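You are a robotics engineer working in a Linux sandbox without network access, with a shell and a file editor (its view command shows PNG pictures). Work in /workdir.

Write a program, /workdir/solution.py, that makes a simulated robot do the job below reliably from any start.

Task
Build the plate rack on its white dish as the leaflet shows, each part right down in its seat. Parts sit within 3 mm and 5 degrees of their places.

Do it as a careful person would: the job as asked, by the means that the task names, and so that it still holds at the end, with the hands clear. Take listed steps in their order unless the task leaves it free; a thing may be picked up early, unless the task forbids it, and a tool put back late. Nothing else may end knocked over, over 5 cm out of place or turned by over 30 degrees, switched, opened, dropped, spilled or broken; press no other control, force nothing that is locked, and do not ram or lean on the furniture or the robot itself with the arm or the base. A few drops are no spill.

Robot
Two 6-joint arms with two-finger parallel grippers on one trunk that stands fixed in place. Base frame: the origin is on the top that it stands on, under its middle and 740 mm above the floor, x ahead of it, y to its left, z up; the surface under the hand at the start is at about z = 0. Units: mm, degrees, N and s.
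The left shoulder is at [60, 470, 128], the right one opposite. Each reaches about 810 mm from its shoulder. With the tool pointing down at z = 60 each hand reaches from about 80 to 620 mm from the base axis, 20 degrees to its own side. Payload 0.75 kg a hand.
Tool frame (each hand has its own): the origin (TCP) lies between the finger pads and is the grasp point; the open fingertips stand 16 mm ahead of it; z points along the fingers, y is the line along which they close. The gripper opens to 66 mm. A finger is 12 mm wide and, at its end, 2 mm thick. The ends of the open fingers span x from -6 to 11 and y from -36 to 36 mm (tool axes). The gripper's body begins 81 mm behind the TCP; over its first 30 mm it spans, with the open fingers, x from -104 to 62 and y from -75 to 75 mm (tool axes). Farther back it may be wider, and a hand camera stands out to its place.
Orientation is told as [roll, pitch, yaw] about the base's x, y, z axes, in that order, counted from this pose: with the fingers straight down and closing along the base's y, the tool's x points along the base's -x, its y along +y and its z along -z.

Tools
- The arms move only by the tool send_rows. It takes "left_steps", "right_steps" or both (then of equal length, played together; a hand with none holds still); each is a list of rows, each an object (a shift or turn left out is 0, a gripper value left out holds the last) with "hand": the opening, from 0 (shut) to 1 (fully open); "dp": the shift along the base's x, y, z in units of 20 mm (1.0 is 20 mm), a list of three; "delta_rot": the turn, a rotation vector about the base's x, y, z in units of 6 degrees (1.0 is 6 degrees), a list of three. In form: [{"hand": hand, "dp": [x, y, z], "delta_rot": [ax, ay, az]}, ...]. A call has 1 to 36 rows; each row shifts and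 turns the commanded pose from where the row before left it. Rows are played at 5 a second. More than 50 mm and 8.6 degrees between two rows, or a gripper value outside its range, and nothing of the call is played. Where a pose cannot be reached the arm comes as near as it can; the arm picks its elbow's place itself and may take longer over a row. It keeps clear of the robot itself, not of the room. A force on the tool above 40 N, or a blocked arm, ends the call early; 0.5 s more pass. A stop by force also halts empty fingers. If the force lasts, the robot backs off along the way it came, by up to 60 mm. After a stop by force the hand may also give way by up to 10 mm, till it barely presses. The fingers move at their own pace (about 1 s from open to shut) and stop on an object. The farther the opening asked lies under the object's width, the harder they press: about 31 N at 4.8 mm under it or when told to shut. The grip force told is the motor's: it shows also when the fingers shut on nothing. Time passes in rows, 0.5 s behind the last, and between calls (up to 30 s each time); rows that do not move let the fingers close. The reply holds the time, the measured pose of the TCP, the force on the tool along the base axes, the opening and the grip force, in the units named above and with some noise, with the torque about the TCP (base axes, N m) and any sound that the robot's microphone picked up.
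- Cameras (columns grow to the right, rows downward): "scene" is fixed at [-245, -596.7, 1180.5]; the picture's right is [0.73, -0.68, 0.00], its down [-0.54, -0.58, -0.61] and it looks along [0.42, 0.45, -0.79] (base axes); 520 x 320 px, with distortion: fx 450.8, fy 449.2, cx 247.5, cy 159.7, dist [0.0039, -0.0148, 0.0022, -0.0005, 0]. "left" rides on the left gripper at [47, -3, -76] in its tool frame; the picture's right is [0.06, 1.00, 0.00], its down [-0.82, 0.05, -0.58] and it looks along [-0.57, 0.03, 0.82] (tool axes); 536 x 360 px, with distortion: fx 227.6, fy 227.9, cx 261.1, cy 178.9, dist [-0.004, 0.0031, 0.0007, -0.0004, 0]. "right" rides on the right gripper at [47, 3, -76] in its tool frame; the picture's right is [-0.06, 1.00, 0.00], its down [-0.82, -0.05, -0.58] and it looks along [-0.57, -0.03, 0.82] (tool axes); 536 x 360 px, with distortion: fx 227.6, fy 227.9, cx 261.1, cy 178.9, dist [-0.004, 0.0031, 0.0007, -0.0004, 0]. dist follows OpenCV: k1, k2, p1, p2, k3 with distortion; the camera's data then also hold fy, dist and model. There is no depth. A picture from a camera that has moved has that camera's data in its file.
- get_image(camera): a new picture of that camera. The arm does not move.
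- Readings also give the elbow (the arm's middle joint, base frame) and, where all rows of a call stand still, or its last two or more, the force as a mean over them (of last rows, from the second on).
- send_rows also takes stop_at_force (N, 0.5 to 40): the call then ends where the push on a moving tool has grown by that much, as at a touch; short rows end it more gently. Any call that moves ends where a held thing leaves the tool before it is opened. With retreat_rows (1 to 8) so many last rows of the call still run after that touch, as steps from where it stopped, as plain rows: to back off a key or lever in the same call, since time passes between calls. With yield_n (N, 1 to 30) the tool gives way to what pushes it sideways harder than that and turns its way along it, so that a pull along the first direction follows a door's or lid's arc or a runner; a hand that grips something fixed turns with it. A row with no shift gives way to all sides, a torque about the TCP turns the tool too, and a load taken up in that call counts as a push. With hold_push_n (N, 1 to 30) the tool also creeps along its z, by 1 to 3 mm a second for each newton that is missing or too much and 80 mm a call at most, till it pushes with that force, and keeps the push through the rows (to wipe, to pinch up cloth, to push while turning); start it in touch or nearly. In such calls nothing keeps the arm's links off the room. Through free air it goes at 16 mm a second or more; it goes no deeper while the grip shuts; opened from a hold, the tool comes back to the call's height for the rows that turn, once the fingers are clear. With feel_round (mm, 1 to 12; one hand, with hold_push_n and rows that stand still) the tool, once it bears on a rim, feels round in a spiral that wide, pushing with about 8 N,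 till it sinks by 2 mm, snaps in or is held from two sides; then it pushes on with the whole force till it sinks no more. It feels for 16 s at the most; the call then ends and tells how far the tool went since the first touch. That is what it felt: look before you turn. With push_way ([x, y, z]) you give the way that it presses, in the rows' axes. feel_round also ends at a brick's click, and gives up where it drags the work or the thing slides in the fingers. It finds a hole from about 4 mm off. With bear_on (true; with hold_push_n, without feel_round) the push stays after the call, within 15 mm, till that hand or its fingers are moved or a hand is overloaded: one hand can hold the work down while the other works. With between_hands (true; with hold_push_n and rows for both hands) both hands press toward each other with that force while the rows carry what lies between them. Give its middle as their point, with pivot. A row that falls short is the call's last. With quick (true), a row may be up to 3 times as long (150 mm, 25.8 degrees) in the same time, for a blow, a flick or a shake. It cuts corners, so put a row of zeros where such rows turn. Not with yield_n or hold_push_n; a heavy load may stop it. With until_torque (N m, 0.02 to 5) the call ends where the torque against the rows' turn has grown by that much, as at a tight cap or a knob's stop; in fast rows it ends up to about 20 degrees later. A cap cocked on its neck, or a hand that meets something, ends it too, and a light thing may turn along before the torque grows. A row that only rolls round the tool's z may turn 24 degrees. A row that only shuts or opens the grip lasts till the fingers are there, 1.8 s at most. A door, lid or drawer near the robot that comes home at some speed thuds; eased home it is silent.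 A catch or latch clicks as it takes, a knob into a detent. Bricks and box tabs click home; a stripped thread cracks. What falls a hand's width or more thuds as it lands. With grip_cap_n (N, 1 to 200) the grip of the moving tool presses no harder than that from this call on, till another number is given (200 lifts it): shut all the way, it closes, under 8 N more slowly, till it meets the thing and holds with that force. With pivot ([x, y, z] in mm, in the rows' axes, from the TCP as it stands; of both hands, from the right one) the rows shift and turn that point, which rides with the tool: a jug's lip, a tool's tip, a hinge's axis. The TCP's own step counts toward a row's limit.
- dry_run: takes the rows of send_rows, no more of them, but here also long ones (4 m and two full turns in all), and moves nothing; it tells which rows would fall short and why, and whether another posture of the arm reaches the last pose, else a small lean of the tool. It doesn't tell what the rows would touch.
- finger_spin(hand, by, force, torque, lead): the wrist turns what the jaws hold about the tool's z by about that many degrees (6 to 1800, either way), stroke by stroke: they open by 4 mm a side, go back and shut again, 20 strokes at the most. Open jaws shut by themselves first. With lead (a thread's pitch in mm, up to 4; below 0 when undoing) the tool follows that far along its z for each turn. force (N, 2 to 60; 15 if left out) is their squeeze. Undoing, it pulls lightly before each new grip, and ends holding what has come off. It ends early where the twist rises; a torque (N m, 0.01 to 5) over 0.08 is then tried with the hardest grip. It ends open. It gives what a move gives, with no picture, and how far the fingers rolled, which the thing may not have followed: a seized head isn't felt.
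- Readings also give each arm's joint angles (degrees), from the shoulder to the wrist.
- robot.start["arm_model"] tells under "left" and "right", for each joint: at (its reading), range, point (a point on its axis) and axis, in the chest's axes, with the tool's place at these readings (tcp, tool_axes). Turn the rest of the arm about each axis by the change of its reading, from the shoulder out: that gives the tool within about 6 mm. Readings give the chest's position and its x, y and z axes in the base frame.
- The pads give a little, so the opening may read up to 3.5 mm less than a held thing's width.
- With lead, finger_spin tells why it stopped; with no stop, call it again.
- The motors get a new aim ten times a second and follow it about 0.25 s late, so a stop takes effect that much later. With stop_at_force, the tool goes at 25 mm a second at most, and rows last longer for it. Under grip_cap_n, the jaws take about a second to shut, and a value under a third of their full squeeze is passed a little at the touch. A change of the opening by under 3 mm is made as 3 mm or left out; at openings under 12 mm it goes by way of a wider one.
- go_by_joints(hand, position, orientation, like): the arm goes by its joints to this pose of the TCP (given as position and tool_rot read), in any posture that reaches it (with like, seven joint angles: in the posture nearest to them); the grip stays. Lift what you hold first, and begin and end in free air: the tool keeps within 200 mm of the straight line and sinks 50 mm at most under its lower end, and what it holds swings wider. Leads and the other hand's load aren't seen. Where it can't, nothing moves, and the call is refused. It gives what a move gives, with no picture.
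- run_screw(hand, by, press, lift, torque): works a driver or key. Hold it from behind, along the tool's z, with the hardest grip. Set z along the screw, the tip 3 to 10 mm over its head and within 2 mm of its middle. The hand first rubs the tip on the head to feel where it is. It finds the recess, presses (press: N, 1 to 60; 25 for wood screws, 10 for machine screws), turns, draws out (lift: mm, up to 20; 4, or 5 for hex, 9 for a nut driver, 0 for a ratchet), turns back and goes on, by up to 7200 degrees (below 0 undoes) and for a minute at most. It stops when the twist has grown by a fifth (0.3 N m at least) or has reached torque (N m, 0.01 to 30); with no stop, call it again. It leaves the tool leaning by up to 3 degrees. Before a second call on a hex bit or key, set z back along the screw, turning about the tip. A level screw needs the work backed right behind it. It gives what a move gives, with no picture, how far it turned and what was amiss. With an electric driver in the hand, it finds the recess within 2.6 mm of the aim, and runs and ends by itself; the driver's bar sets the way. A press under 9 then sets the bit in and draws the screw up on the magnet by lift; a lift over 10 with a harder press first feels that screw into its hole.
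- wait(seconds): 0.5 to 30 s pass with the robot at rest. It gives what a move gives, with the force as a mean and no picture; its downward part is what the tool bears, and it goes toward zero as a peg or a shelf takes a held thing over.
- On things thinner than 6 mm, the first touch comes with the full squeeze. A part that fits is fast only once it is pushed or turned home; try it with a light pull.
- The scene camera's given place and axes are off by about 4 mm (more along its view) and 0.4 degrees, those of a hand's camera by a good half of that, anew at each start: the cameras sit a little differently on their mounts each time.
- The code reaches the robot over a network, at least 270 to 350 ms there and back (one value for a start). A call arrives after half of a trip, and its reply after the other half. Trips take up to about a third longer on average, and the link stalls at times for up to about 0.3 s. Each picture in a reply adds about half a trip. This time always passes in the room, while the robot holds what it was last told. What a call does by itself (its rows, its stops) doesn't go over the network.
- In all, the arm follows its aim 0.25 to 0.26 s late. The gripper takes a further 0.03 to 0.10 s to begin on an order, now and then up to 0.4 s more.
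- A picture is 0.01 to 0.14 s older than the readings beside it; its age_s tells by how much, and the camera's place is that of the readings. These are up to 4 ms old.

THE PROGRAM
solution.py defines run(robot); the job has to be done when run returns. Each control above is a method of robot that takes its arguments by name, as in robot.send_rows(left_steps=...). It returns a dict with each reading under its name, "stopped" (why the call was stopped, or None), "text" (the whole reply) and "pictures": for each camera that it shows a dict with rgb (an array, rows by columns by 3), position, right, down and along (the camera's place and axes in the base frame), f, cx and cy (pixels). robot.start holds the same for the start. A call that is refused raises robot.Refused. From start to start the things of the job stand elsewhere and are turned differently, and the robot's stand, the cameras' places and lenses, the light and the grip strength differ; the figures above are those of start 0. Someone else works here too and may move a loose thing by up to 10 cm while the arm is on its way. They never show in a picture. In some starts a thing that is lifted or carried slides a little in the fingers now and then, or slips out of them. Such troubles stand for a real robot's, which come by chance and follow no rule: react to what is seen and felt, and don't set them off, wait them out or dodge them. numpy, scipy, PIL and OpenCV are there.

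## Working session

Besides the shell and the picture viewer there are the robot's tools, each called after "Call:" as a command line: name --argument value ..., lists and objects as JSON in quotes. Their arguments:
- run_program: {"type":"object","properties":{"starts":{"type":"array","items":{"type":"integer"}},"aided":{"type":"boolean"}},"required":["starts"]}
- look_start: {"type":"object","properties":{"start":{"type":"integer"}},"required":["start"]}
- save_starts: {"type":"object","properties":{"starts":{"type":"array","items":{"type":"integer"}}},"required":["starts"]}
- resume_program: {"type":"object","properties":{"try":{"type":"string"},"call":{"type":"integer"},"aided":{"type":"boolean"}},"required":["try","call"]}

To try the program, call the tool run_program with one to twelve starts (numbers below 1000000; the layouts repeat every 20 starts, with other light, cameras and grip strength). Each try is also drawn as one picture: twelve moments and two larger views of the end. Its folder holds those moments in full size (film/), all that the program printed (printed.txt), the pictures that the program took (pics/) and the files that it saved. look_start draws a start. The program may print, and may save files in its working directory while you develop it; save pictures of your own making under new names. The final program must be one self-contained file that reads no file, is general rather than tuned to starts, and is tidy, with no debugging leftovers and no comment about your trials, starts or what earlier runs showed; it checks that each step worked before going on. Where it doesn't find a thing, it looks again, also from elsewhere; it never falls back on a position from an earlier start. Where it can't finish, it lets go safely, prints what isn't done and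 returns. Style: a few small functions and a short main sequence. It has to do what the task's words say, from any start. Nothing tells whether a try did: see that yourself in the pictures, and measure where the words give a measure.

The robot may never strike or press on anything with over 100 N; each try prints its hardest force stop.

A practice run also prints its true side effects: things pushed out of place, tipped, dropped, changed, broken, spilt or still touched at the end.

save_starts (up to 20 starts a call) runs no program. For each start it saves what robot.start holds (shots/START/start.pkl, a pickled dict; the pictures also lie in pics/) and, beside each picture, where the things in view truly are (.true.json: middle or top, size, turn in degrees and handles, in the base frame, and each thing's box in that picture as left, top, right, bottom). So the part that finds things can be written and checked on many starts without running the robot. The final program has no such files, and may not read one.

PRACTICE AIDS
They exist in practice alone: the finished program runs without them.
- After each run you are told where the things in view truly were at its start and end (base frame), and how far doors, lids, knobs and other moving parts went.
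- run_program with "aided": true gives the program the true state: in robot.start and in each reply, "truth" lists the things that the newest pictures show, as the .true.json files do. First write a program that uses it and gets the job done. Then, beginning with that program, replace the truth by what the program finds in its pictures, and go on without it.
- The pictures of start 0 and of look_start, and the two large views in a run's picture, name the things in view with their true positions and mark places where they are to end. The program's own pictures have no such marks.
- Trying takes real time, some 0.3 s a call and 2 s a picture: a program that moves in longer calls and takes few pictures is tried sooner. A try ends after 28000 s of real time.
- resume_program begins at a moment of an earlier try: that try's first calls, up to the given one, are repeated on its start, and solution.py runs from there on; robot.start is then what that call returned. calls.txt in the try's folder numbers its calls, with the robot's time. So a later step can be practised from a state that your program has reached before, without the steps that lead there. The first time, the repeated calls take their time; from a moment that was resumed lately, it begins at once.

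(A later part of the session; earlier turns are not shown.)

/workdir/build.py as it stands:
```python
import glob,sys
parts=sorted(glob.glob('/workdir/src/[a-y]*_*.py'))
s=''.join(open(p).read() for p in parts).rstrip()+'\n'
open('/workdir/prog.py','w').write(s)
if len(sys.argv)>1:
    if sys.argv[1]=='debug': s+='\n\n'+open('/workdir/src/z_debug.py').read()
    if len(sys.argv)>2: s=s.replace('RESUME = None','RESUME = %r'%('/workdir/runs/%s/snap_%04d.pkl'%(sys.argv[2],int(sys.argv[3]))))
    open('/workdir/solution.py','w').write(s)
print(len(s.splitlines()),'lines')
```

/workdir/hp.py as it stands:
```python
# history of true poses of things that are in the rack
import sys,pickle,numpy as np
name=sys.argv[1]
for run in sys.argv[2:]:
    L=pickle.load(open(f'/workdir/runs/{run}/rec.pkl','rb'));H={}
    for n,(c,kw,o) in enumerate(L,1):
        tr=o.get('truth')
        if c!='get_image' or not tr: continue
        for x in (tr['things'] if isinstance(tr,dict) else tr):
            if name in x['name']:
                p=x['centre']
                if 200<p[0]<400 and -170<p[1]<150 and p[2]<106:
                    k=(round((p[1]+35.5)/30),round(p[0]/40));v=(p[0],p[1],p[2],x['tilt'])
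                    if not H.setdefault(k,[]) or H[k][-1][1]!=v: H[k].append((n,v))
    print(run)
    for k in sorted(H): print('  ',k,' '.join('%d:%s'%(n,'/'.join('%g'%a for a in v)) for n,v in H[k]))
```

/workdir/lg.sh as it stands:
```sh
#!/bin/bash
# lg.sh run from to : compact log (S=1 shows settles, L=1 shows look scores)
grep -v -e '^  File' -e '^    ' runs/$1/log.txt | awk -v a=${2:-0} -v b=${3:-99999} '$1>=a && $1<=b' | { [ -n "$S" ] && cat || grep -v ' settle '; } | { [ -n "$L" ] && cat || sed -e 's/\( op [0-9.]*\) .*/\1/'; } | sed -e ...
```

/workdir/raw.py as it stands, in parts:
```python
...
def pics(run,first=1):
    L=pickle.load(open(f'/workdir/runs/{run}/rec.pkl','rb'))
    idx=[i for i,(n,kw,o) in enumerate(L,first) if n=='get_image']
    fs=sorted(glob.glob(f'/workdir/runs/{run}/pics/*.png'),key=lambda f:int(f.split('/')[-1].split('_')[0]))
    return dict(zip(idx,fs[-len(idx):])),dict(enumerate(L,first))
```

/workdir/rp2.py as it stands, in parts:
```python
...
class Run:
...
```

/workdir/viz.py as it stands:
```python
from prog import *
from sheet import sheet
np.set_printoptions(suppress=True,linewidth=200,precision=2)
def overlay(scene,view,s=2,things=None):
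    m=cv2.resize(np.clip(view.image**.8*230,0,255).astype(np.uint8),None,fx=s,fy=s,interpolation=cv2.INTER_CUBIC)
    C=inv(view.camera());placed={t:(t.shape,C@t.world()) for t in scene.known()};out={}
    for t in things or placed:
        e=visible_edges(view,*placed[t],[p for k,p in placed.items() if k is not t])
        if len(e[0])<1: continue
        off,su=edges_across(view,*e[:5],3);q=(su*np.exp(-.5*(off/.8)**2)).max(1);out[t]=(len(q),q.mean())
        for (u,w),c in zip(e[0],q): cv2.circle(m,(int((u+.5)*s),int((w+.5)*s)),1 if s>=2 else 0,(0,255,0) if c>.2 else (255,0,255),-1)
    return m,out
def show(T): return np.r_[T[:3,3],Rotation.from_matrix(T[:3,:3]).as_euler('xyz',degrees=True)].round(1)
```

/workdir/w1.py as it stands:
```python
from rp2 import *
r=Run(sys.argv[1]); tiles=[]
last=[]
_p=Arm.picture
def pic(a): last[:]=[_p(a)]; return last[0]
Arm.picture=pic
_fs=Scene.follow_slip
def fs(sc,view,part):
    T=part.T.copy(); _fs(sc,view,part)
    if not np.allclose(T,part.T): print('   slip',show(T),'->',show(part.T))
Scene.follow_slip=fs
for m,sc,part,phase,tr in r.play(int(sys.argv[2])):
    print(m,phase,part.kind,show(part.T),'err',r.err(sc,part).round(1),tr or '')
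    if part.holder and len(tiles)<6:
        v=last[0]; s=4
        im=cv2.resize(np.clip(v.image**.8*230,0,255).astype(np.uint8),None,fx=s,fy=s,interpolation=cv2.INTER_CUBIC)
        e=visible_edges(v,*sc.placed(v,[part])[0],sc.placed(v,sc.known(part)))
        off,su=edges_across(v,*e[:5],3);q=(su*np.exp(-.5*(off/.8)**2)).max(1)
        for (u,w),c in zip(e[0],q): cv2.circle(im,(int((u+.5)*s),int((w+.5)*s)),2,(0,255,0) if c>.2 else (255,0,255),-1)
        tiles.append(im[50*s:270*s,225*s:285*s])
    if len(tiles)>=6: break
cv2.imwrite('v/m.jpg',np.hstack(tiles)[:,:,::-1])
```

```bash
cd /workdir && export OMP_NUM_THREADS=1; W=200 ./lg.sh 018_start28 256 330 | cut -c1-230
```

```text
256 638 send {'grip_cap_n': 200} [] [-0.4, 0.5, 0.9]
256 638 ease B 5.5 9.1
260 644 look l [309.2 41.8 193.7 -154.7 -1 179.8] op 65.5  hoop [307.3 20.2 53 0 0.3 -0.3] dish: [0.3 23.7 37 -0 0.3 -0.4] true [307 25 103] yaw -90.0 tilt 0 err [-1 -1.3 -0.7]
260 644 check hoop 0.8 -0.4 1 lean 0.3
260 644 > next_move
260 644 === move hoop 7 left grip 0
260 644 > approach
260 644 travel room 28 height 160 2
262 649 look l [291.5 239 161.3 -155.6 0 -179.8] op 65.5  hoop [291.4 220.9 19.8 -0.8 -0.1 -179.9] dish: [-15.3 224.5 3.5 -0.7 -0 -180 ] true [291 224 69] yaw -90.0 tilt 0 err [-0.8 -0.1 -0.1]
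262 649 TROUBLE in approach the hoop is not seen where it should be
262 649 SETBACK the hoop is not seen where it should be
262 649 > find
262 649 travel room 30 height 190 2
264 654 look l [288.5 339.3 241 -179.9 -17.9 179.9] op 65.5
264 654 travel room 30 height 220 2
266 658 look l [285.6 90.3 218.6 -180 -19.9 179.9] op 65.5
266 658 travel room 30 height 190 2
268 666 look l [488.6 161 174.5 -179.3 -0.3 90 ] op 65.5
268 666 travel room 30 height 190 2
270 672 look l [311 405.2 230.2 -179.9 -14.5 89.9] op 65.5
270 672 guess hoop 0 10 [293.9 221.5 19.3 -0.5 0.5 -178 ]
270 672 guess hoop 0 11 [292.1 219.4 21.6 0.5 1 -179 ]
270 672 guess hoop 0 10 [294.1 221.3 19.1 -0.2 0.8 -177.9]
270 672 guess hoop 0 11 [292 219.2 21.8 0.7 1 -179.1]
270 672 guess hoop 0 -2 [314.4 110.6 53.4 -0 0.4 0.2]
270 672 guess hoop 0 -4 [303.9 117.7 52.3 4.2 -2.5 0 ]
270 672 travel room 30 height 220 2
272 685 look l [449.2 331 220.5 179.9 -20.1 179.8] op 65.5
272 685 travel room 30 height 220 2
274 692 look l [483.1 378.2 220 -179.8 -9.9 90.2] op 65.5
274 692 travel room 30 height 220 2
275 698 travel room 30 height 220 2
277 703 look r [293.8 -122.7 226.3 180 -19 -179.8] op 65.5
277 703 travel room 30 height 190 2
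279 710 look r [487.9 -175.9 176.7 179.8 -0.3 -89.9] op 65.5
279 710 guess hoop 0.06 13 [567.7 -217.7 25.4 88.3 18.2 -179.3]
279 710 guess hoop 0 2 [289.9 220.3 19.6 -1.3 -0.4 179.7]
279 710 guess hoop 0 -4 [296.1 330.3 19.9 0.9 -3.9 -179.2]
279 710 guess hoop 0 2 [292.4 221.2 18.8 -3.6 5.1 179.7]
279 710 guess hoop 0 -5 [301.6 110.4 53.4 -0 3.2 0.3]
279 710 guess hoop 0 -2 [315.5 113.1 53 -0.7 2.8 1.8]
279 710 > next_move
279 710 === move hoop 7 left grip 0
279 710 > approach
279 710 travel room 30 height 200 2
280 721 travel room 30 height 180 2
282 725 look l [290.4 386.7 159.1 -154.7 -0.3 180 ] op 65.5  hoop [291 365.3 21 0.4 -0.1 179.8] dish: [-14.9 368.8 4.6 0.4 -0.1 179.7] true [291 368 69] yaw -90.0 tilt 0 err [-0.4 1.2 0.9]
285 730 look l [291.7 377.6 141.7 -154.5 -0.2 -179.9] op 21.8  hoop [290.9 365.4 20.9 0.2 -0.2 179.9] dish: [-15 368.8 4.5 0.3 -0.2 179.7] true [291 368 69] yaw -90.0 tilt 0 err [-0.4 1.1 0.8]
287 733 look l [290.9 369.5 124.5 -154.5 -0.6 180 ] op 21.8  hoop [290.8 365.4 21 0.2 -0.2 179.9] dish: [-15 368.9 4.6 0.3 -0.2 179.7] true [291 368 69] yaw -90.0 tilt 0 err [-0.4 1.1 0.9]
287 733 > grasp
288 736 > lift
290 739 look l [290.7 368.7 172.2 -154.6 -0.1 179.9] op 4.6  hoop held [-0.4 42.6 94.6 -153.7 0.4 -180 ] dish: [-14.8 369.9 52.1 0.9 -0.3 -0.2] true [291 368 117] yaw -90.0 tilt 1 err [-0.5 1.2 0.4]
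290 739 > insert
290 739 travel room 22 height 172 2
292 745 look l [308.8 54.1 197.6 -153.9 -0.2 -179.9] op 4.6  hoop held [-1 42.6 94.7 -153.6 0.7 -179.9] dish: [2.8 54.1 77.7 0.2 -0.5 0.2] true [306 83 154] yaw -96.0 tilt 38 err [1.8 -29.1 -10.9]
294 749 look l [307.6 55.1 187.7 -153.8 -0.3 -179.9] op 4.6  hoop held [-1 42.6 94.7 -153.6 0.7 -179.9] dish: [1.4 54.8 67.8 0.2 -0.4 0.1] true [305 84 144] yaw -96.0 tilt 38 err [1.5 -29.4 -10.9]
294 749 TROUBLE in insert the hoop is not seen where it should be
294 749 SETBACK the hoop is not seen where it should be
294 749 > free_hand
295 752 > insert
295 752 travel room 30 height 212 2
297 758 look l [292.9 372.8 174.6 -152.9 -1 179.7] op 4.6  hoop held [1.6 46.5 90.5 -150.9 -2.3 180 ] dish: [-16.5 376.4 56.5 1.9 3.1 -1.6] true [290 398 130] yaw -96.0 tilt 40 err [1.5 -23.3 -8.2]
299 761 look l [290.1 368.6 161 -150.3 1.9 -178.9] op 4.6  hoop held [2.2 46.3 90.1 -151 -2.4 -180 ] dish: [-15.1 367.8 43.4 -0.7 0.1 -0.3] true [290 399 120] yaw -88.0 tilt 48 err [0.5 -30.6 -11.2]
302 766 look l [290.3 368.4 150.9 -150.8 2.1 -178.9] op 4.6  hoop held [2.4 46.4 90.5 -150.9 -2.3 179.9] dish: [-14.9 368.4 32.8 -0.1 -0.1 -0.1] true [290 403 116] yaw -87.0 tilt 56 err [0.5 -34.5 -17
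304 771 look l [290.8 368.5 135.9 -150.7 1.7 -178.8] op 4.6  hoop held [2.7 46.6 91 -150.8 -2.3 179.8] dish: [-15.4 368.2 17.3 -0.2 0.3 0.1] true [291 403 70] yaw -90.0 tilt 2 err [-0.6 -34.7 12.7]
304 771 entered [1.1 13.3] 25.783125795693582
306 775 look l [290.9 369.4 122.2 -150.5 1.9 -179.2] op 4.6  hoop held [-1.7 46.7 90.6 -150.7 -0.1 179.8] dish: [-10.6 369.1 4 -0.2 -1.8 0.8] true [292 405 69] yaw -90.0 tilt 0 err [1.4 -35.7 0.4]
306 775 after lower [4.6 1.4]
306 775 > let_go
307 778 ease A 7.2
310 784 > find
310 784 travel room 30 height 190 2
312 788 look l [301.1 339 239.6 -180 -18.1 -179.9] op 66.0
312 788 travel room 30 height 230 2
314 794 look l [277.3 424.8 231 179.9 -15.2 90.1] op 66.0
314 794 travel room 30 height 220 2
316 798 look l [473.6 386.6 219.7 -179.8 -9.8 89.5] op 66.0
316 798 travel room 30 height 220 2
318 805 look l [478.7 310.5 219.7 -179.8 -20.1 -180 ] op 66.0
318 805 guess hoop 0 -3 [291 255.8 19.4 -3.6 0.6 -178.9]
318 805 guess hoop 0 12 [293.9 219.1 20.5 0.3 3.1 -178.6]
318 805 guess hoop 0 12 [292.2 218.8 18.8 -1.3 1.5 -176.4]
318 805 > next_move
318 805 === move hoop 7 left grip 0
318 805 > approach
318 805 travel room 30 height 159 2
320 816 look l [285.8 238 159.7 -155.3 2.2 -175.1] op 66.0  hoop [292.5 215.2 19.8 -0.5 -1.4 -179.8] dish: [-14.8 218.9 3.5 -0.4 -1.4 -179.9] true [291 225 69] yaw -90.0 tilt 0 err [0.9 -6.5 -0.1]
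323 821 look l [294.4 225.9 141 -155.6 -1.5 -179.4] op 21.4  hoop [291.5 215.8 20.9 -0.8 -1.7 180 ] dish: [-15.5 219.8 4.7 -0.8 -1.6 179.8] true [291 225 69] yaw -90.0 tilt 0 err [0.5 -5.9 1 ]
325 824 look l [293.8 219.1 124.4 -155.7 -1.5 -179.7] op 21.4  hoop [291.6 215.9 21 -0.8 -1.7 180 ] dish: [-15.5 219.8 4.7 -0.8 -1.7 179.8] true [291 225 69] yaw -90.0 tilt 0 err [0.5 -5.9 1.1]
325 824 TROUBLE in approach the hoop is not seen where it should be
325 824 SETBACK the hoop is not seen where it should be
325 824 > free_hand
325 824 > let_go
327 830 > find
327 830 travel room 30 height 190 2
329 834 look l [269.6 320.3 240.4 -179.9 -17.7 -179.7] op 66.0
329 834 travel room 30 height 220 2
```

```bash
cd /workdir && export OMP_NUM_THREADS=1; python - <<'E'
from rp2 import *
tiles=[]
for run,n in (('018_start28',262),('018_start24',262),('018_start28',320),('018_start28',282)):
    r=Run(run); im=cv2.imread(r.pics[n])[0:200,170:370]
    tiles.append(cv2.resize(im,None,fx=3.7,fy=3.7,interpolation=cv2.INTER_CUBIC))
cv2.imwrite('v/m.jpg',np.vstack([np.hstack(tiles[:2]),np.hstack(tiles[2:])]))
E
```

```text
(no output)
```

View /workdir/v/m.jpg

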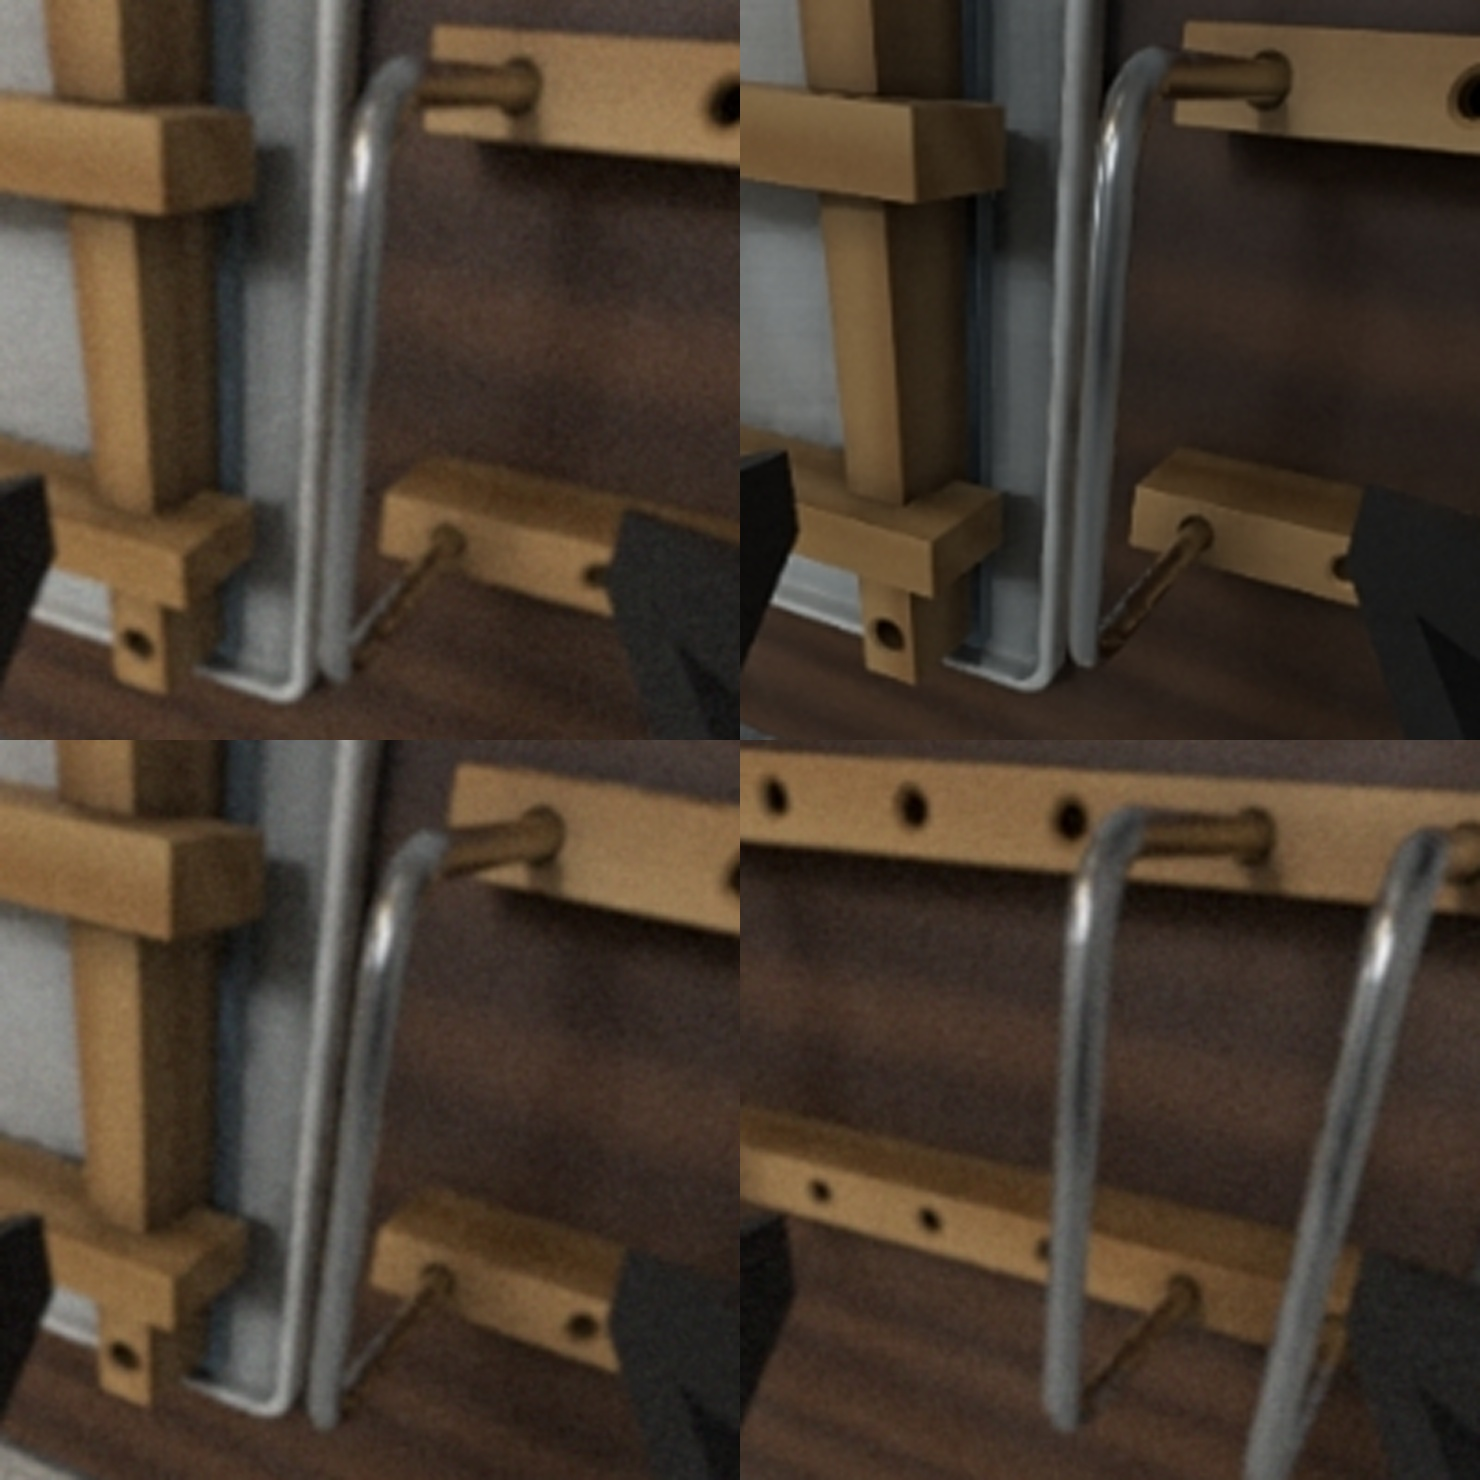

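```bash
cd /workdir && export OMP_NUM_THREADS=1; W=220 ./lg.sh 018_start33 466 530 | grep -v travel; python hp.py peg 018_start33 | cut -c1-300
```

```text
467 1052 look l [230 -57.1 122.9 179.9 9.7 133.9] op 25.7  peg [229.6 -59.3 43 -0.2 -0.3 -1.2] dish: [-80.1 -60.6 26.6 -0.2 -0.3 -0.1] true [226 -60 97] yaw -45.0 tilt 0 err [-0.9 -0.5 0.6]
468 1054 > grasp
469 1056 > lift
471 1060 look l [228.3 -58.2 172.5 179.8 10.4 133.3] op 8.7  peg held [15 -0.3 82.5 179.5 -11.6 -180 ] dish: [-81.4 -59.6 72.3 -0.3 1.1 -45.6] true [225 -59 143] yaw -47.0 tilt 1 err [0.1 -1.2 0.3]
471 1060 > insert
473 1067 look l [235.1 143.5 166.5 179.8 11.9 89.1] op 8.7  peg held [13.7 -0.1 87.2 179.4 -13.9 -180 ] dish: [-78.1 137.8 62 -0.4 2 -89.9] true [227 142 138] yaw -91.0 tilt 2 err [0.8 -6.2 -5.1]
475 1070 look l [233.7 150.2 162.5 179.5 14 89.1] op 8.7  peg held [13.8 -0 86.8 179.3 -13.8 -180 ] dish: [-79.1 141.5 58.4 -0.1 -0.1 -89.7] true [226 148 134] yaw -91.0 tilt 4 err [0.5 -6.4 -4.6]
477 1073 look l [233.6 150.1 154 179.3 14 88.5] op 8.7  peg held [13.9 -0 87 179.4 -13.9 -180 ] dish: [-79.1 141.2 49.8 0.1 -0.1 -90.2] true [226 147 125] yaw -91.0 tilt 4 err [0.3 -5.7 -4.2]
482 1083 look l [233.8 146.9 144.9 179.3 14.7 88.9] op 8.7  peg held [14.2 -0.1 85.9 179.3 -15.1 -180 ] dish: [-78.8 137.6 41.8 0 0.4 -89.8] true [226 145 117] yaw -91.0 tilt 0 err [0.7 -7.8 -4.2]
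482 1083 entered [2.8 15.9] 20
486 1092 look l [233.6 152.2 128.6 179.2 14.9 88.7] op 8.7  peg held [14.2 -0.1 85.9 179.3 -15.1 -180 ] dish: [-79.1 142.4 25.6 0.1 0.1 -90 ] true [226 150 117] yaw -91.0 tilt 5 err [0.3 -7.7 -20.4]
486 1092 TROUBLE in insert the peg is not seen where it should be
486 1092 SETBACK the peg is not seen where it should be
486 1092 > free_hand
487 1094 > insert
489 1101 look l [221.9 -48.3 165.5 179.6 14 133.8] op 8.7  peg held [14.2 -0.1 85.9 179.3 -15.1 -180 ] dish: [-82.7 -54.5 62.4 -0.4 1.1 -45 ] true [219 -50 153] yaw -46.0 tilt 7 err [4.7 -5 -19.6]
489 1101 TROUBLE in insert the peg is not seen where it should be
490 1101 !! stopped in row 17 (left hand): the force on the tool changed by as much as was asked; the commanded pose now lies on the row's line, as far along as the tool got []
490 1107 send {'stop_at_force': 12} [] [0.3, -1.1, 1.0]
490 1107 > let_go
493 1114 > find
496 1123 look r [284.5 -105.9 219.8 179.8 -19.8 -179.9] op 65.6
499 1134 look l [303.1 74.6 224.9 -179.7 -19.4 -179.7] op 65.6
502 1145 look r [489.7 -179.9 173.4 179.4 -0.3 -89.8] op 65.6
504 1152 look r [256.9 -301.2 241.3 -179.7 -17.7 179.9] op 65.6
504 1152 guess peg 0.15 4 [224.8 -147 14.8 -4 0.1 -60 ]
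504 1152 guess peg 0.14 -7 [224 -164 15 -2.5 2 -36 ]
504 1152 guess peg 0.11 5 [224.3 -129.7 16.4 -4.9 0.9 -36 ]
504 1152 guess peg 0.01 1 [396.6 128.3 14.7 -2.2 1.9 -126 ]
504 1152 guess peg 0.01 -1 [233.3 -146.6 15.1 -2 -3.1 -131.9]
504 1152 guess peg -0.01 4 [221.1 -138 15.1 -8.6 6.4 -54.5]
504 1152 guess peg 0.32 38 [220.7 -65 4.4 90.4 -0 0.3]
504 1152 guess peg 0.28 12 [223.1 -214.8 10.8 92.9 0.1 -176.8]
504 1152 guess peg 0.27 17 [224.9 -204 22.6 89.3 0 -178 ]
504 1152 guess peg 0.26 9 [223.4 -163 19.4 89 0 180 ]
504 1152 guess peg 0.25 11 [221.3 -157.3 4.9 88.8 0 -179.9]
504 1152 guess peg 0.25 20 [223.4 -165 4.2 89.1 -0 177.9]
504 1152 guess peg 0.25 47 [224 -175 20.1 89.3 -0 177.9]
504 1152 > next_move
504 1152 === move peg 13 right grip 0
504 1152 > approach
506 1170 look r [439.6 -303.3 176.3 179.6 9.9 -136.5] op 65.6  peg [449.3 -292.1 19.8 -0.3 0.2 -91.3] dish: [145.3 -288.5 3.8 -0.3 0.2 -90.1] true [451 -287 75] yaw -90.0 tilt 0 err [0.1 -1.7 -0.2]
509 1175 look r [442.8 -299 157.5 179.8 10.3 -136.5] op 25.7  peg [449.3 -292.1 19.8 -0.3 0.2 -91.3] dish: [145.3 -288.5 3.8 -0.3 0.2 -90.1] true [451 -287 75] yaw -90.0 tilt 0 err [0.1 -1.7 -0.2]
511 1179 look r [449.3 -290.8 101.6 179.4 10 -136.1] op 25.7  peg [449.5 -292.1 20.1 -0.1 0.3 -91.3] dish: [145.5 -288.5 4.1 -0 0.3 -90.1] true [451 -287 75] yaw -90.0 tilt 0 err [0 -1.7 0.1]
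512 1182 > grasp
513 1183 > lift
515 1187 look r [450.1 -294.4 150.6 179.9 10.1 -136.8] op 8.7  peg held [12.5 0.7 81 -179.6 -9 -180 ] dish: [146.9 -288.8 52.7 0.5 -1.1 44.4] true [452 -288 123] yaw -90.0 tilt 1 err [-0.1 -1.9 0.6]
515 1187 > insert
517 1194 look r [228.5 -58.6 166.2 -179.2 9.2 -136 ] op 8.7  peg held [12.9 0.5 80.4 -179.8 -8.9 -180 ] dish: [-79.9 -60.2 68.4 -0.6 -0.3 45.1] true [226 -59 138] yaw -89.0 tilt 0 err [-1 -1 1.4]
519 1197 look r [229.3 -58.8 155.2 -179.4 9 -136.2] op 8.7  peg held [13.2 0.4 80 -179.8 -8.9 -180 ] dish: [-79.8 -60.8 57.7 -0.5 -0 44.8] true [227 -59 127] yaw -89.0 tilt 0 err [-1.7 -1.6 1.7]
521 1200 look r [229.1 -58.3 147.3 179.9 8.8 -136.3] op 8.7  peg held [13.2 0.4 80 -179.8 -8.8 -180 ] dish: [-80.9 -60 50 0.2 -0 44.9] true [226 -59 119] yaw -89.0 tilt 1 err [-1.3 -1.1 2 ]
523 1204 look r [230 -57.6 133.1 -179.7 9.1 -136.2] op 8.7  peg held [13.4 0.3 79.4 -179.9 -9.4 -180 ] dish: [-79.7 -59.7 36.3 -0.2 0.3 44.9] true [227 -59 106] yaw -87.0 tilt 3 err [-1.2 -0.4 1.3]
523 1204 entered [1.5 10.4] 20
526 1210 look r [229.5 -58.1 124.4 -180 9.9 -136.1] op 8.7  peg held [13.7 0.1 79.3 -180 -9.8 -180 ] dish: [-79.8 -59.6 27.6 -0.1 -0.1 45 ] true [226 -59 97] yaw -86.0 tilt 2 err [-0.4 -0.6 1.6]
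526 1210 after lower [1.3 1.8]
526 1210 > let_go
530 1218 look r [216.6 -68.7 198.9 -180 9.2 -136.2] op 65.6  peg [228.9 -59.1 42.2 0 -0.2 -1.3] dish: [-80.6 -60.6 25.8 -0 -0.2 -0.1] true [225 -60 97] yaw -86.0 tilt 0 err [-0.3 -0.6 -0.2]
530 1218 check peg 0.2 -0.0 1 lean 0.2
530 1218 > next_move
530 1218 === move peg 11 left grip 0
530 1218 > approach
018_start33
   (-3, 6) 496:226/-120/47/112 523:226/-121/47/112 526:226/-122/44/109
   (-1, 6) 399:226/-60/97/1 403:225/-60/97/0 455:225/-60/97/1 459:226/-60/97/0 526:226/-59/97/2 530:225/-60/97/0
   (-1, 10) 576:385/-60/105/0 578:385/-60/97/0
   (6, 6) 553:226/144/100/4 557:226/140/97/0
   (6, 10) 429:382/143/101/5 433:385/140/97/0 482:386/140/97/0
```

```bash
cd /workdir && export OMP_NUM_THREADS=1; python - <<'E'
import cv2,numpy as np
ims=[cv2.imread(f'/workdir/runs/018_start33/ov_{n:04d}.jpg')[60:620,420:650] for n in (471,473,475,477,482,486)]
m=np.hstack(ims);cv2.imwrite('v/m.jpg',cv2.resize(m,None,fx=1.3,fy=1.3,interpolation=cv2.INTER_CUBIC))
E
grep -h "peg held" runs/018_*/log.txt | sed 's/.*held//; s/dish:.*err//' | tr -d '[]' | awk '{e=sqrt($7^2+$8^2); h[int(e)]++; z[int(($9<0?-$9:$9))]++} END{for(i=0;i<12;i++)printf("%d: xy %d z %d\n",i,h[i],z[i])}'
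```

```text
0: xy 52 z 73
1: xy 127 z 100
2: xy 31 z 46
3: xy 17 z 46
4: xy 31 z 28
5: xy 27 z 5
6: xy 13 z 0
7: xy 2 z 0
8: xy 0 z 0
9: xy 0 z 0
10: xy 0 z 0
11: xy 0 z 0
```

View /workdir/v/m.jpg

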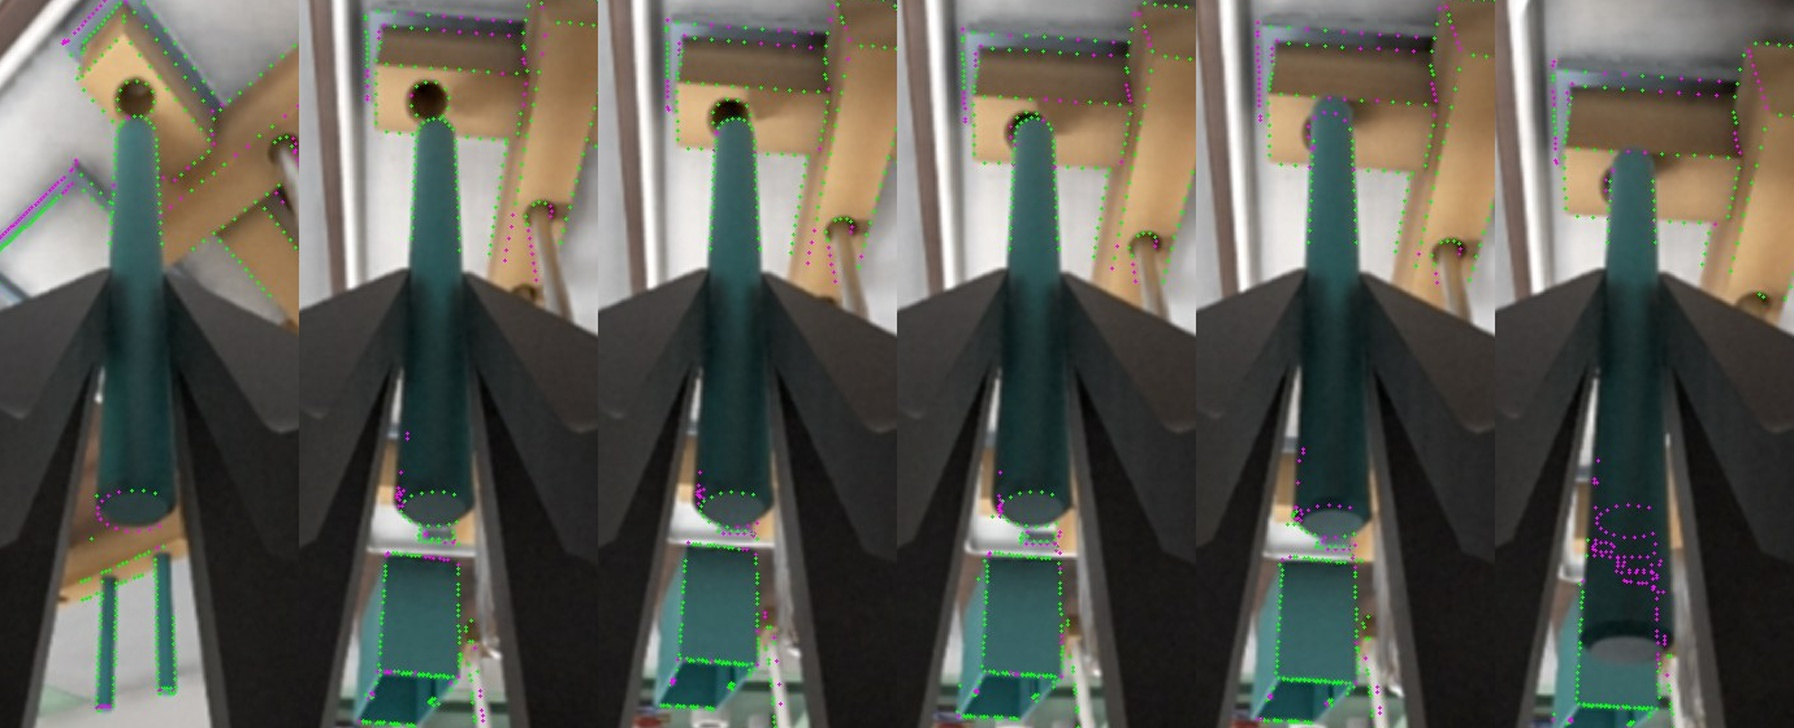

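```bash
cd /workdir && export OMP_NUM_THREADS=1; python build.py >/dev/null; cat > x1.py <<'E'
from rp2 import *
tiles=[]
for run in ('018_start33','018_start31','018_start36','018_start37','018_start39','018_start32'):
    r=Run(run); k=0
    for i,l in enumerate(r.log):
        if '> lift' in l:
            n=[int(x[:4]) for x in r.log[i:i+4] if ' look ' in x]
            if n and any(kd=='peg' and h for kd,T,h,ip,_ in r.ds[n[0]]['things']):
                k+=1
                if k in (2,5):
                    im=cv2.imread(r.pics[n[0]])[165:275,232:292].astype(float); im=255*(im/255*1.6)**.6
                    tiles.append(cv2.resize(np.clip(im,0,255).astype(np.uint8),None,fx=4.4,fy=4.4,interpolation=cv2.INTER_CUBIC))
cv2.imwrite('v/m.jpg',np.vstack([np.hstack(tiles[:6]),np.hstack(tiles[6:12])]))
E
python x1.py; python w1.py 018_start33 459 2>&1 | tail -12; python x1.py
```

```text
462 approach peg [229.7 -59.   42.3   0.1  -0.1  -1.2] err [-0.8 -0.5 -0. ] 
465 approach peg [229.7 -59.1  42.4   0.1  -0.1  -1.2] err [-0.8 -0.5 -0. ] 
467 approach peg [229.6 -59.3  43.   -0.2  -0.3  -1.2] err [-0.9 -0.4  0.6] 
471 lift peg [  15.    -0.4   82.6  179.4  -11.6 -180. ] err [ 0.2 -1.1  0.2] 
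   slip [  15.    -0.4   82.6  179.4  -11.6 -180. ] -> [  13.7   -0.    87.9  179.4  -14.3 -180. ]
473 insert peg [  13.6   -0.    87.7  179.4  -14.2 -180. ] err [ 0.8 -6.7 -5.5] 
475 insert peg [  13.7   -0.    87.3  179.3  -14.1 -180. ] err [ 0.5 -6.8 -4.9] 
477 insert peg [  13.8    0.    87.3  179.4  -14.1 -180. ] err [ 0.4 -6.  -4.5] 
482 insert peg [  14.    -0.1   86.2  179.3  -15.2 -180. ] err [ 0.7 -8.1 -4.4] 
486 insert peg [  14.    -0.1   86.2  179.3  -15.2 -180. ] err [  0.3  -8.  -20.6] the peg is not seen where it should be
```

View /workdir/v/m.jpg

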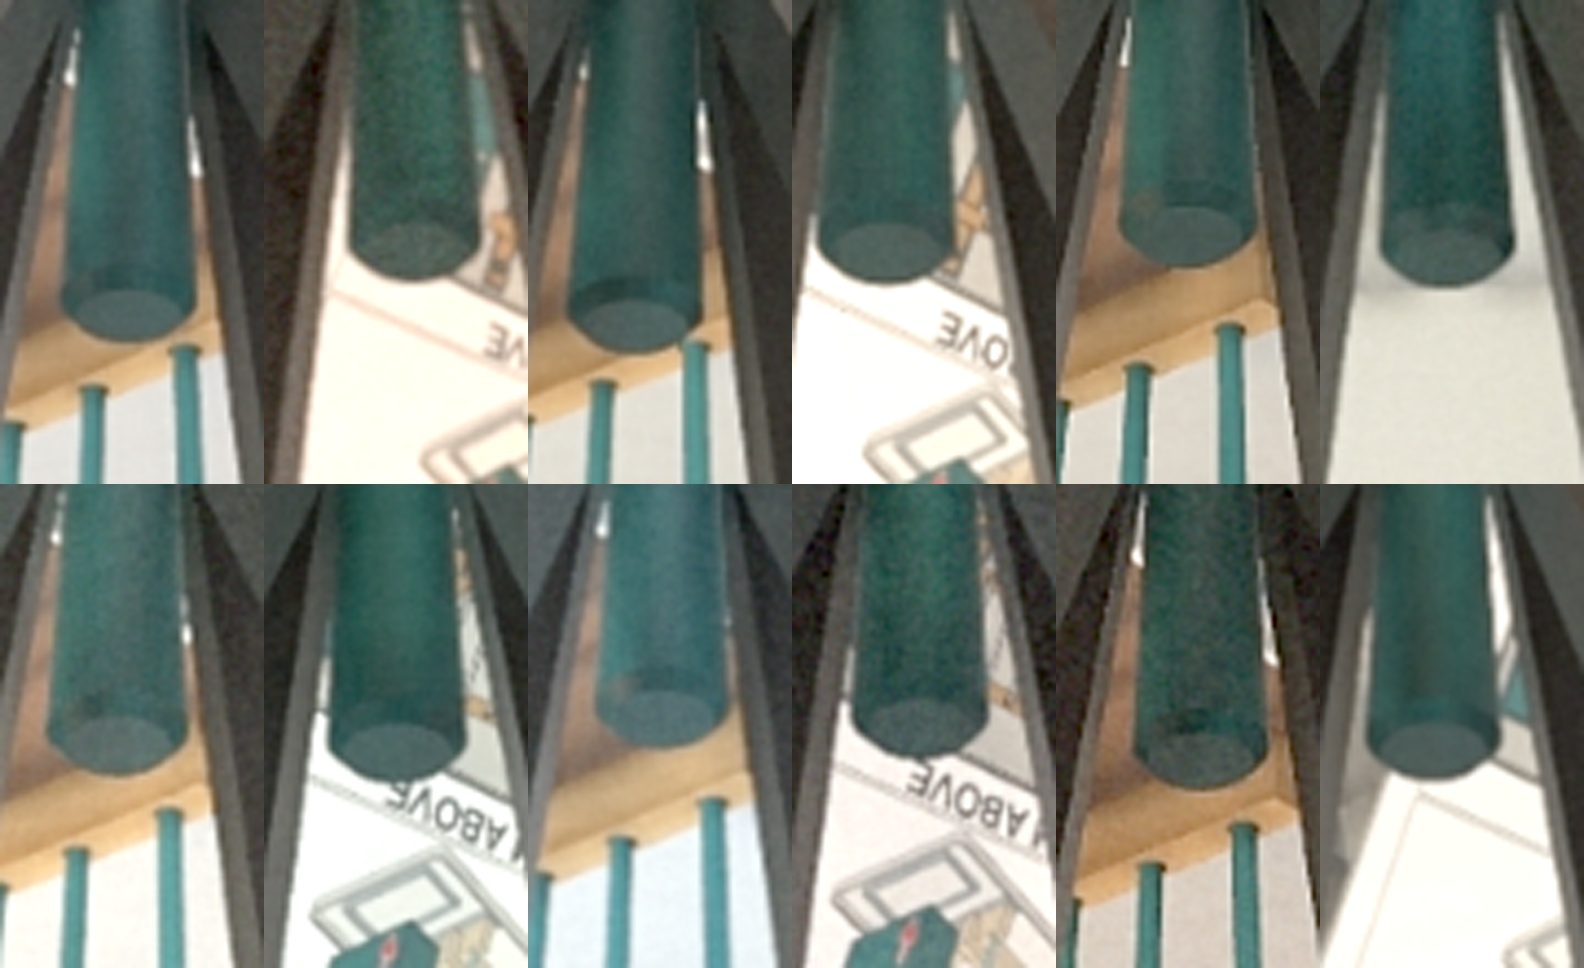

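```bash
cd /workdir && export OMP_NUM_THREADS=1; cat > x2.py <<'E'
from rp2 import *
for run in sys.argv[1:]:
    r=Run(run); kind=None; cnt=0
    for l in r.log:
        if '=== move' in l: w=l.split(); kind=w[4]; side=w[-3]; cnt=0
        if 'entered' in l and cnt<3:
            n=int(l[:4]); cnt+=1
            idx=[k for k in range(n-1,-1,-1) if r.rec[k][0]=='send_rows'][:2]
            a,b=r.rec[idx[1]][2],r.rec[idx[0]][2]
            cmd=20*np.sum([x.get('dp',[0,0,0]) for x in r.rec[idx[0]][1][side+'_steps']],0)
            g=lambda o,k:np.array(o[side+'_'+k])
            print(run[-2:],n,kind[:3],side[0],l.split('entered')[1][:12],'cmd',cmd.round(1),'d',(g(b,'position')-g(a,'position')).round(1),'rot',(g(b,'tool_rot')-g(a,'tool_rot')).round(1),'F',g(a,'ft_force'),g(b,'ft_force'))
E
python x2.py 018_start24 018_start27 018_start39 018_start33 | sed 's/  */ /g'
```

```text
24 166 hoo l [0.5 9.2] 2 cmd [ 1.5 2.1 -20.8] d [ 1.2 0.2 -16.5] rot [ 0.1 -0.1 -0.3] F [-2.2 3.8 -1.5] [ 1.6 -0.8 1.1]
24 196 hoo l [1.1 9. ] 2 cmd [ -1.7 1.2 -21.1] d [ 0. 0.8 -17.3] rot [0.2 0. 0.2] F [-2.4 4.4 -2.2] [ 0.3 -1.2 1.3]
24 224 hoo l [0.5 9.6] 2 cmd [ 0.9 0.3 -15.1] d [ 0.5 0.3 -15.2] rot [ 0.1 0.3 -0.2] F [ 0. -0.6 1.6] [-1.4 -0.3 0. ]
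24 253 hoo l [1.1 9.6] 2 cmd [ -0.3 -2.3 -28.7] d [ 0. 0.5 -17.6] rot [-0.1 -0.1 0. ] F [ 2.4 -3.2 0.7] [ 0.2 -0.5 0.1]
24 278 hoo l [ 4.9 17.4] cmd [ -1.1 -0.4 -15.9] d [-0.8 -2.8 -9.7] rot [-0.9 -0.6 0.1] F [-0.1 -0.5 1.8] [ 1.8 -1.7 9.8]
24 290 hoo l [ 6.3 17.7] cmd [ 1.1 0.3 -15.7] d [ 0.8 -4.2 -7.6] rot [-1.2 -0.5 -0.2] F [1.7 0.6 0.3] [ 0.5 -1.6 9. ]
24 301 hoo l [ 4.8 18.5] cmd [ -0.5 -0.9 -15. ] d [ 1.4 -4.1 -6.2] rot [-1.4 -0.5 0.4] F [ 0.4 -1.4 1.2] [ 2.4 -3.3 10.4]
24 455 hoo l [ 0.7 11.2] cmd [ -2.2 -1.2 -15.4] d [ -0.6 0.4 -14.8] rot [ 0.2 -0.1 -0.2] F [-0.3 0.6 1.1] [ 0.9 -0.6 1.4]
24 470 hoo l [ 8.4 17.6] cmd [ 0.6 -1.2 -27.3] d [-1.6 -5.9 -9.5] rot [-1.6 0.1 0. ] F [ 2.9 -2.4 -0.1] [ 1.7 -4.5 9.7]
24 481 hoo l [ 3.8 12.3] cmd [ -1.4 -0.1 -32.1] d [ -1.3 -3.2 -13.4] rot [-0.9 -0.1 -0.2] F [ 1.1 -1.5 -1.9] [-0.3 -2. 5.5]
24 551 hoo l [10. 21.8] cmd [ -3.5 -0.3 -30.1] d [-0.3 -6.2 -5.8] rot [-1.9 -0.7 0. ] F [ 0.6 -0.7 -1.9] [ 2.1 -3.3 12.1]
24 564 hoo l [ 9.3 22.7] cmd [ -0.7 3.1 -30.3] d [ 2.7 -4.7 -5.8] rot [-1.9 -0.3 0.7] F [-0.9 1.2 -1.8] [ 1.9 -2.3 12.2]
24 574 hoo l [ 1.7 13.9] cmd [ -3.9 0.2 -20.9] d [ -0.3 -2.4 -12.4] rot [-0.7 -0.3 0.2] F [-2.2 2.9 -0.9] [ 0.7 -0.9 5. ]
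27 153 hoo l [1.1 9.1] 2 cmd [ -3.6 -1.5 -15.4] d [ -1.7 0.2 -16.8] rot [ 0.2 -0.5 -1. ] F [ 0.2 -1. 1.7] [ 2. -1.8 1.1]
27 183 hoo l [ 7. 19.] 2 cmd [ -0.3 -2.2 -30.7] d [-2.6 -4.3 -7.2] rot [-1.3 -0.1 -0.1] F [ 2.4 -5. 0.9] [-0.1 -2.2 10.4]
27 196 hoo l [ 7.6 18.9] cmd [ 0.4 -1.6 -31.3] d [-0.1 -4.5 -8.3] rot [-1.5 0. 0.2] F [ 2.7 -4.8 0.6] [ 1.8 -3.3 10.8]
27 205 hoo l [ 6.2 19.1] cmd [ -0.3 0. -15.9] d [ 1.2 -4.4 -7.8] rot [-1.6 0.1 0.3] F [ 0.3 -0.3 1.7] [ 1.3 -3.7 9.6]
39 158 hoo l [1.2 8.7] 2 cmd [ -0.5 -0. -16. ] d [ -0.4 0.5 -16.5] rot [ 0.3 0. -0.1] F [-0.2 -0.7 0.2] [ 0.6 -0.9 0.4]
39 186 hoo l [ 0.6 10.8] cmd [ 2.3 1. -14.9] d [ 0. 0. -13.] rot [ 0. -0.2 -0.1] F [ 0.6 0.5 -0.1] [ 0.5 -0.4 1.2]
39 211 hoo l [1. 8.8] 2 cmd [ 0.1 0.4 -15.9] d [ -0.6 1.1 -17. ] rot [ 0. -0.3 0.1] F [0.3 0.6 1.1] [-0.3 -0.1 -0.2]
39 238 hoo l [0.7 8.9] 2 cmd [ -2.8 1.5 -21.8] d [ -0.6 0.4 -17.1] rot [-0.1 -0.1 -0.4] F [-2.1 1.8 -1.1] [0.6 0. 0.3]
39 294 hoo l [0.6 9.9] 2 cmd [ -2.5 -1.6 -15.6] d [ -0.2 -0.8 -14.8] rot [ 0.1 0.2 -0.3] F [-0.1 -0.1 0.7] [ 1.9 -1.2 0.9]
39 322 hoo l [ 0.4 10.1] cmd [ -1.6 2. -20.1] d [ 0.1 0. -13.2] rot [-0.2 -0.2 -0.4] F [-1.1 0.9 -0.7] [0.1 0. 1.8]
39 337 hoo l [1.1 8.5] 2 cmd [ -0.5 3. -32.8] d [ -0.9 1.8 -18.5] rot [-0.2 0.3 -0.1] F [ 0.2 -0.5 -1.5] [ 0.4 -0.3 0.9]
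39 387 peg r [ 1.5 10.1] cmd [ -0.2 0.1 -16.7] d [ -0.9 0.7 -16.3] rot [ 0.2 -0.3 -0.4] F [1.3 0.7 1.7] [0. 0.5 2.1]
39 416 peg l [ 0.6 10.3] cmd [ -0.2 -1.3 -27.8] d [ -0.1 -0.5 -14.1] rot [ 0. 0.1 -0.1] F [ 2.4 -2.5 0.3] [ 0.1 -0.5 2.7]
39 444 peg r [1.8 9.9] 2 cmd [ -1. 0.7 -15.6] d [ -0.4 1.5 -14.9] rot [ 0. -0.1 0. ] F [-0.3 -0.1 1.1] [0.6 0.1 2.2]
39 472 peg l [3.5 5.5] 2 cmd [ 2. 0.4 -24. ] d [ -1.4 -1.2 -16.4] rot [-0.6 -0.2 -0.3] F [ 1.1 -2.1 0.6] [ 0.2 -1.4 1.5]
39 499 peg r [0.5 9.2] 2 cmd [ 0.1 0.3 -15.5] d [ -0.1 0.2 -14.6] rot [ 0.1 -0.1 0.2] F [0.6 1. 0.6] [1. 0.5 2. ]
39 523 peg r [1.7 9.2] 2 cmd [ -1.9 0.9 -16.1] d [ -0.1 1.2 -15.8] rot [ 0. -0.2 -0.1] F [-0.1 0.2 2. ] [0.4 1. 1.5]
39 580 div r [ 0.4 70.4] cmd [ -1.1 -1.2 -21.1] d [ -0.8 0.1 -16.7] rot [-0.1 -0.1 0. ] F [-2.3 -3.5 -1.2] [0.6 0.7 1. ]
33 159 hoo l [ 1.3 11. ] cmd [ -0.4 1.4 -20.5] d [ 0.5 -0.5 -13.7] rot [ 0. 0.2 -0.2] F [-2.4 4.6 -1.4] [ 0.5 -0.9 1.3]
33 202 hoo l [0.7 9.9] 2 cmd [ -1.3 -0.8 -14.6] d [ -0.4 0.2 -14. ] rot [0.1 0. 0.1] F [-0.6 -0.4 0.8] [-0.2 0. 0.6]
33 230 hoo l [0.5 9.8] 2 cmd [ 1.4 0.6 -15.6] d [ 0.2 -0.2 -15.2] rot [ 0. 0.4 -0.1] F [ 1. -0.5 1.4] [0.7 0.2 1.1]
33 270 hoo l [ 0.2 10.8] cmd [ -0.6 -0.6 -15.5] d [ -0.5 -0.2 -15. ] rot [-0.2 0. 0.1] F [ 0.4 -0.2 1.7] [0.2 1.2 2. ]
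33 298 hoo l [ 0.4 10.6] cmd [ -2.4 1. -23.1] d [ -1. -0.3 -14.7] rot [ 0. -0.1 -0.6] F [-1.2 0.4 -2.1] [ 0.7 -0.8 0.7]
33 339 hoo l [0.3 9.3] 2 cmd [ -0.3 -0.4 -15.3] d [ -0.6 -0.7 -15.6] rot [ 0.1 -0.2 -0.5] F [ 1. -1.1 1.2] [-1.5 0. 0.7]
33 397 peg r [ 1.5 11.3] cmd [ -0.7 0.3 -16. ] d [ -0.1 0.9 -14.2] rot [ 0. -0.4 0.1] F [ 0. -0.1 1. ] [0.6 1.3 1.5]
33 427 peg l [0.5 9.1] 2 cmd [ 0.6 1.7 -20.7] d [ 0.7 -1.3 -15.7] rot [-0.1 -0.2 -0.1] F [-1.9 1.3 -0.6] [ 1.7 -1.1 1.6]
33 453 peg r [0.5 9.2] 2 cmd [ 0.4 0.1 -15.9] d [ 0.8 -0.1 -15.5] rot [ 0.2 -0.2 -0.3] F [0.3 0.6 2.1] [-0.7 0.5 2.2]
33 482 peg l [ 2.8 15.9] cmd [ 0.4 -1.6 -14.8] d [ 0.3 -3.8 -8.5] rot [ 0.1 -1.1 0. ] F [-0.2 0.5 0.1] [-0.5 -0.2 10.3]
33 523 peg r [ 1.5 10.4] cmd [ -1.4 0.8 -15.5] d [ 0.9 0.6 -14.3] rot [-0.2 -0.3 0. ] F [0.6 1.6 1.9] [1.1 1.9 1.7]
33 551 peg l [1.2 8.9] 2 cmd [ -1.7 -1.3 -23.2] d [ -2.1 -1. -14. ] rot [ 0.1 -0.1 -0.1] F [ 1.5 -2.8 -0.6] [ 0.6 -1.7 1.4]
33 576 peg r [0.4 8.6] 2 cmd [ -0.1 0.4 -22.2] d [ 0. -0.2 -16.5] rot [0.1 0.1 0.4] F [ 0.1 -0.2 0. ] [ 0.8 -0.1 -0.1]
```

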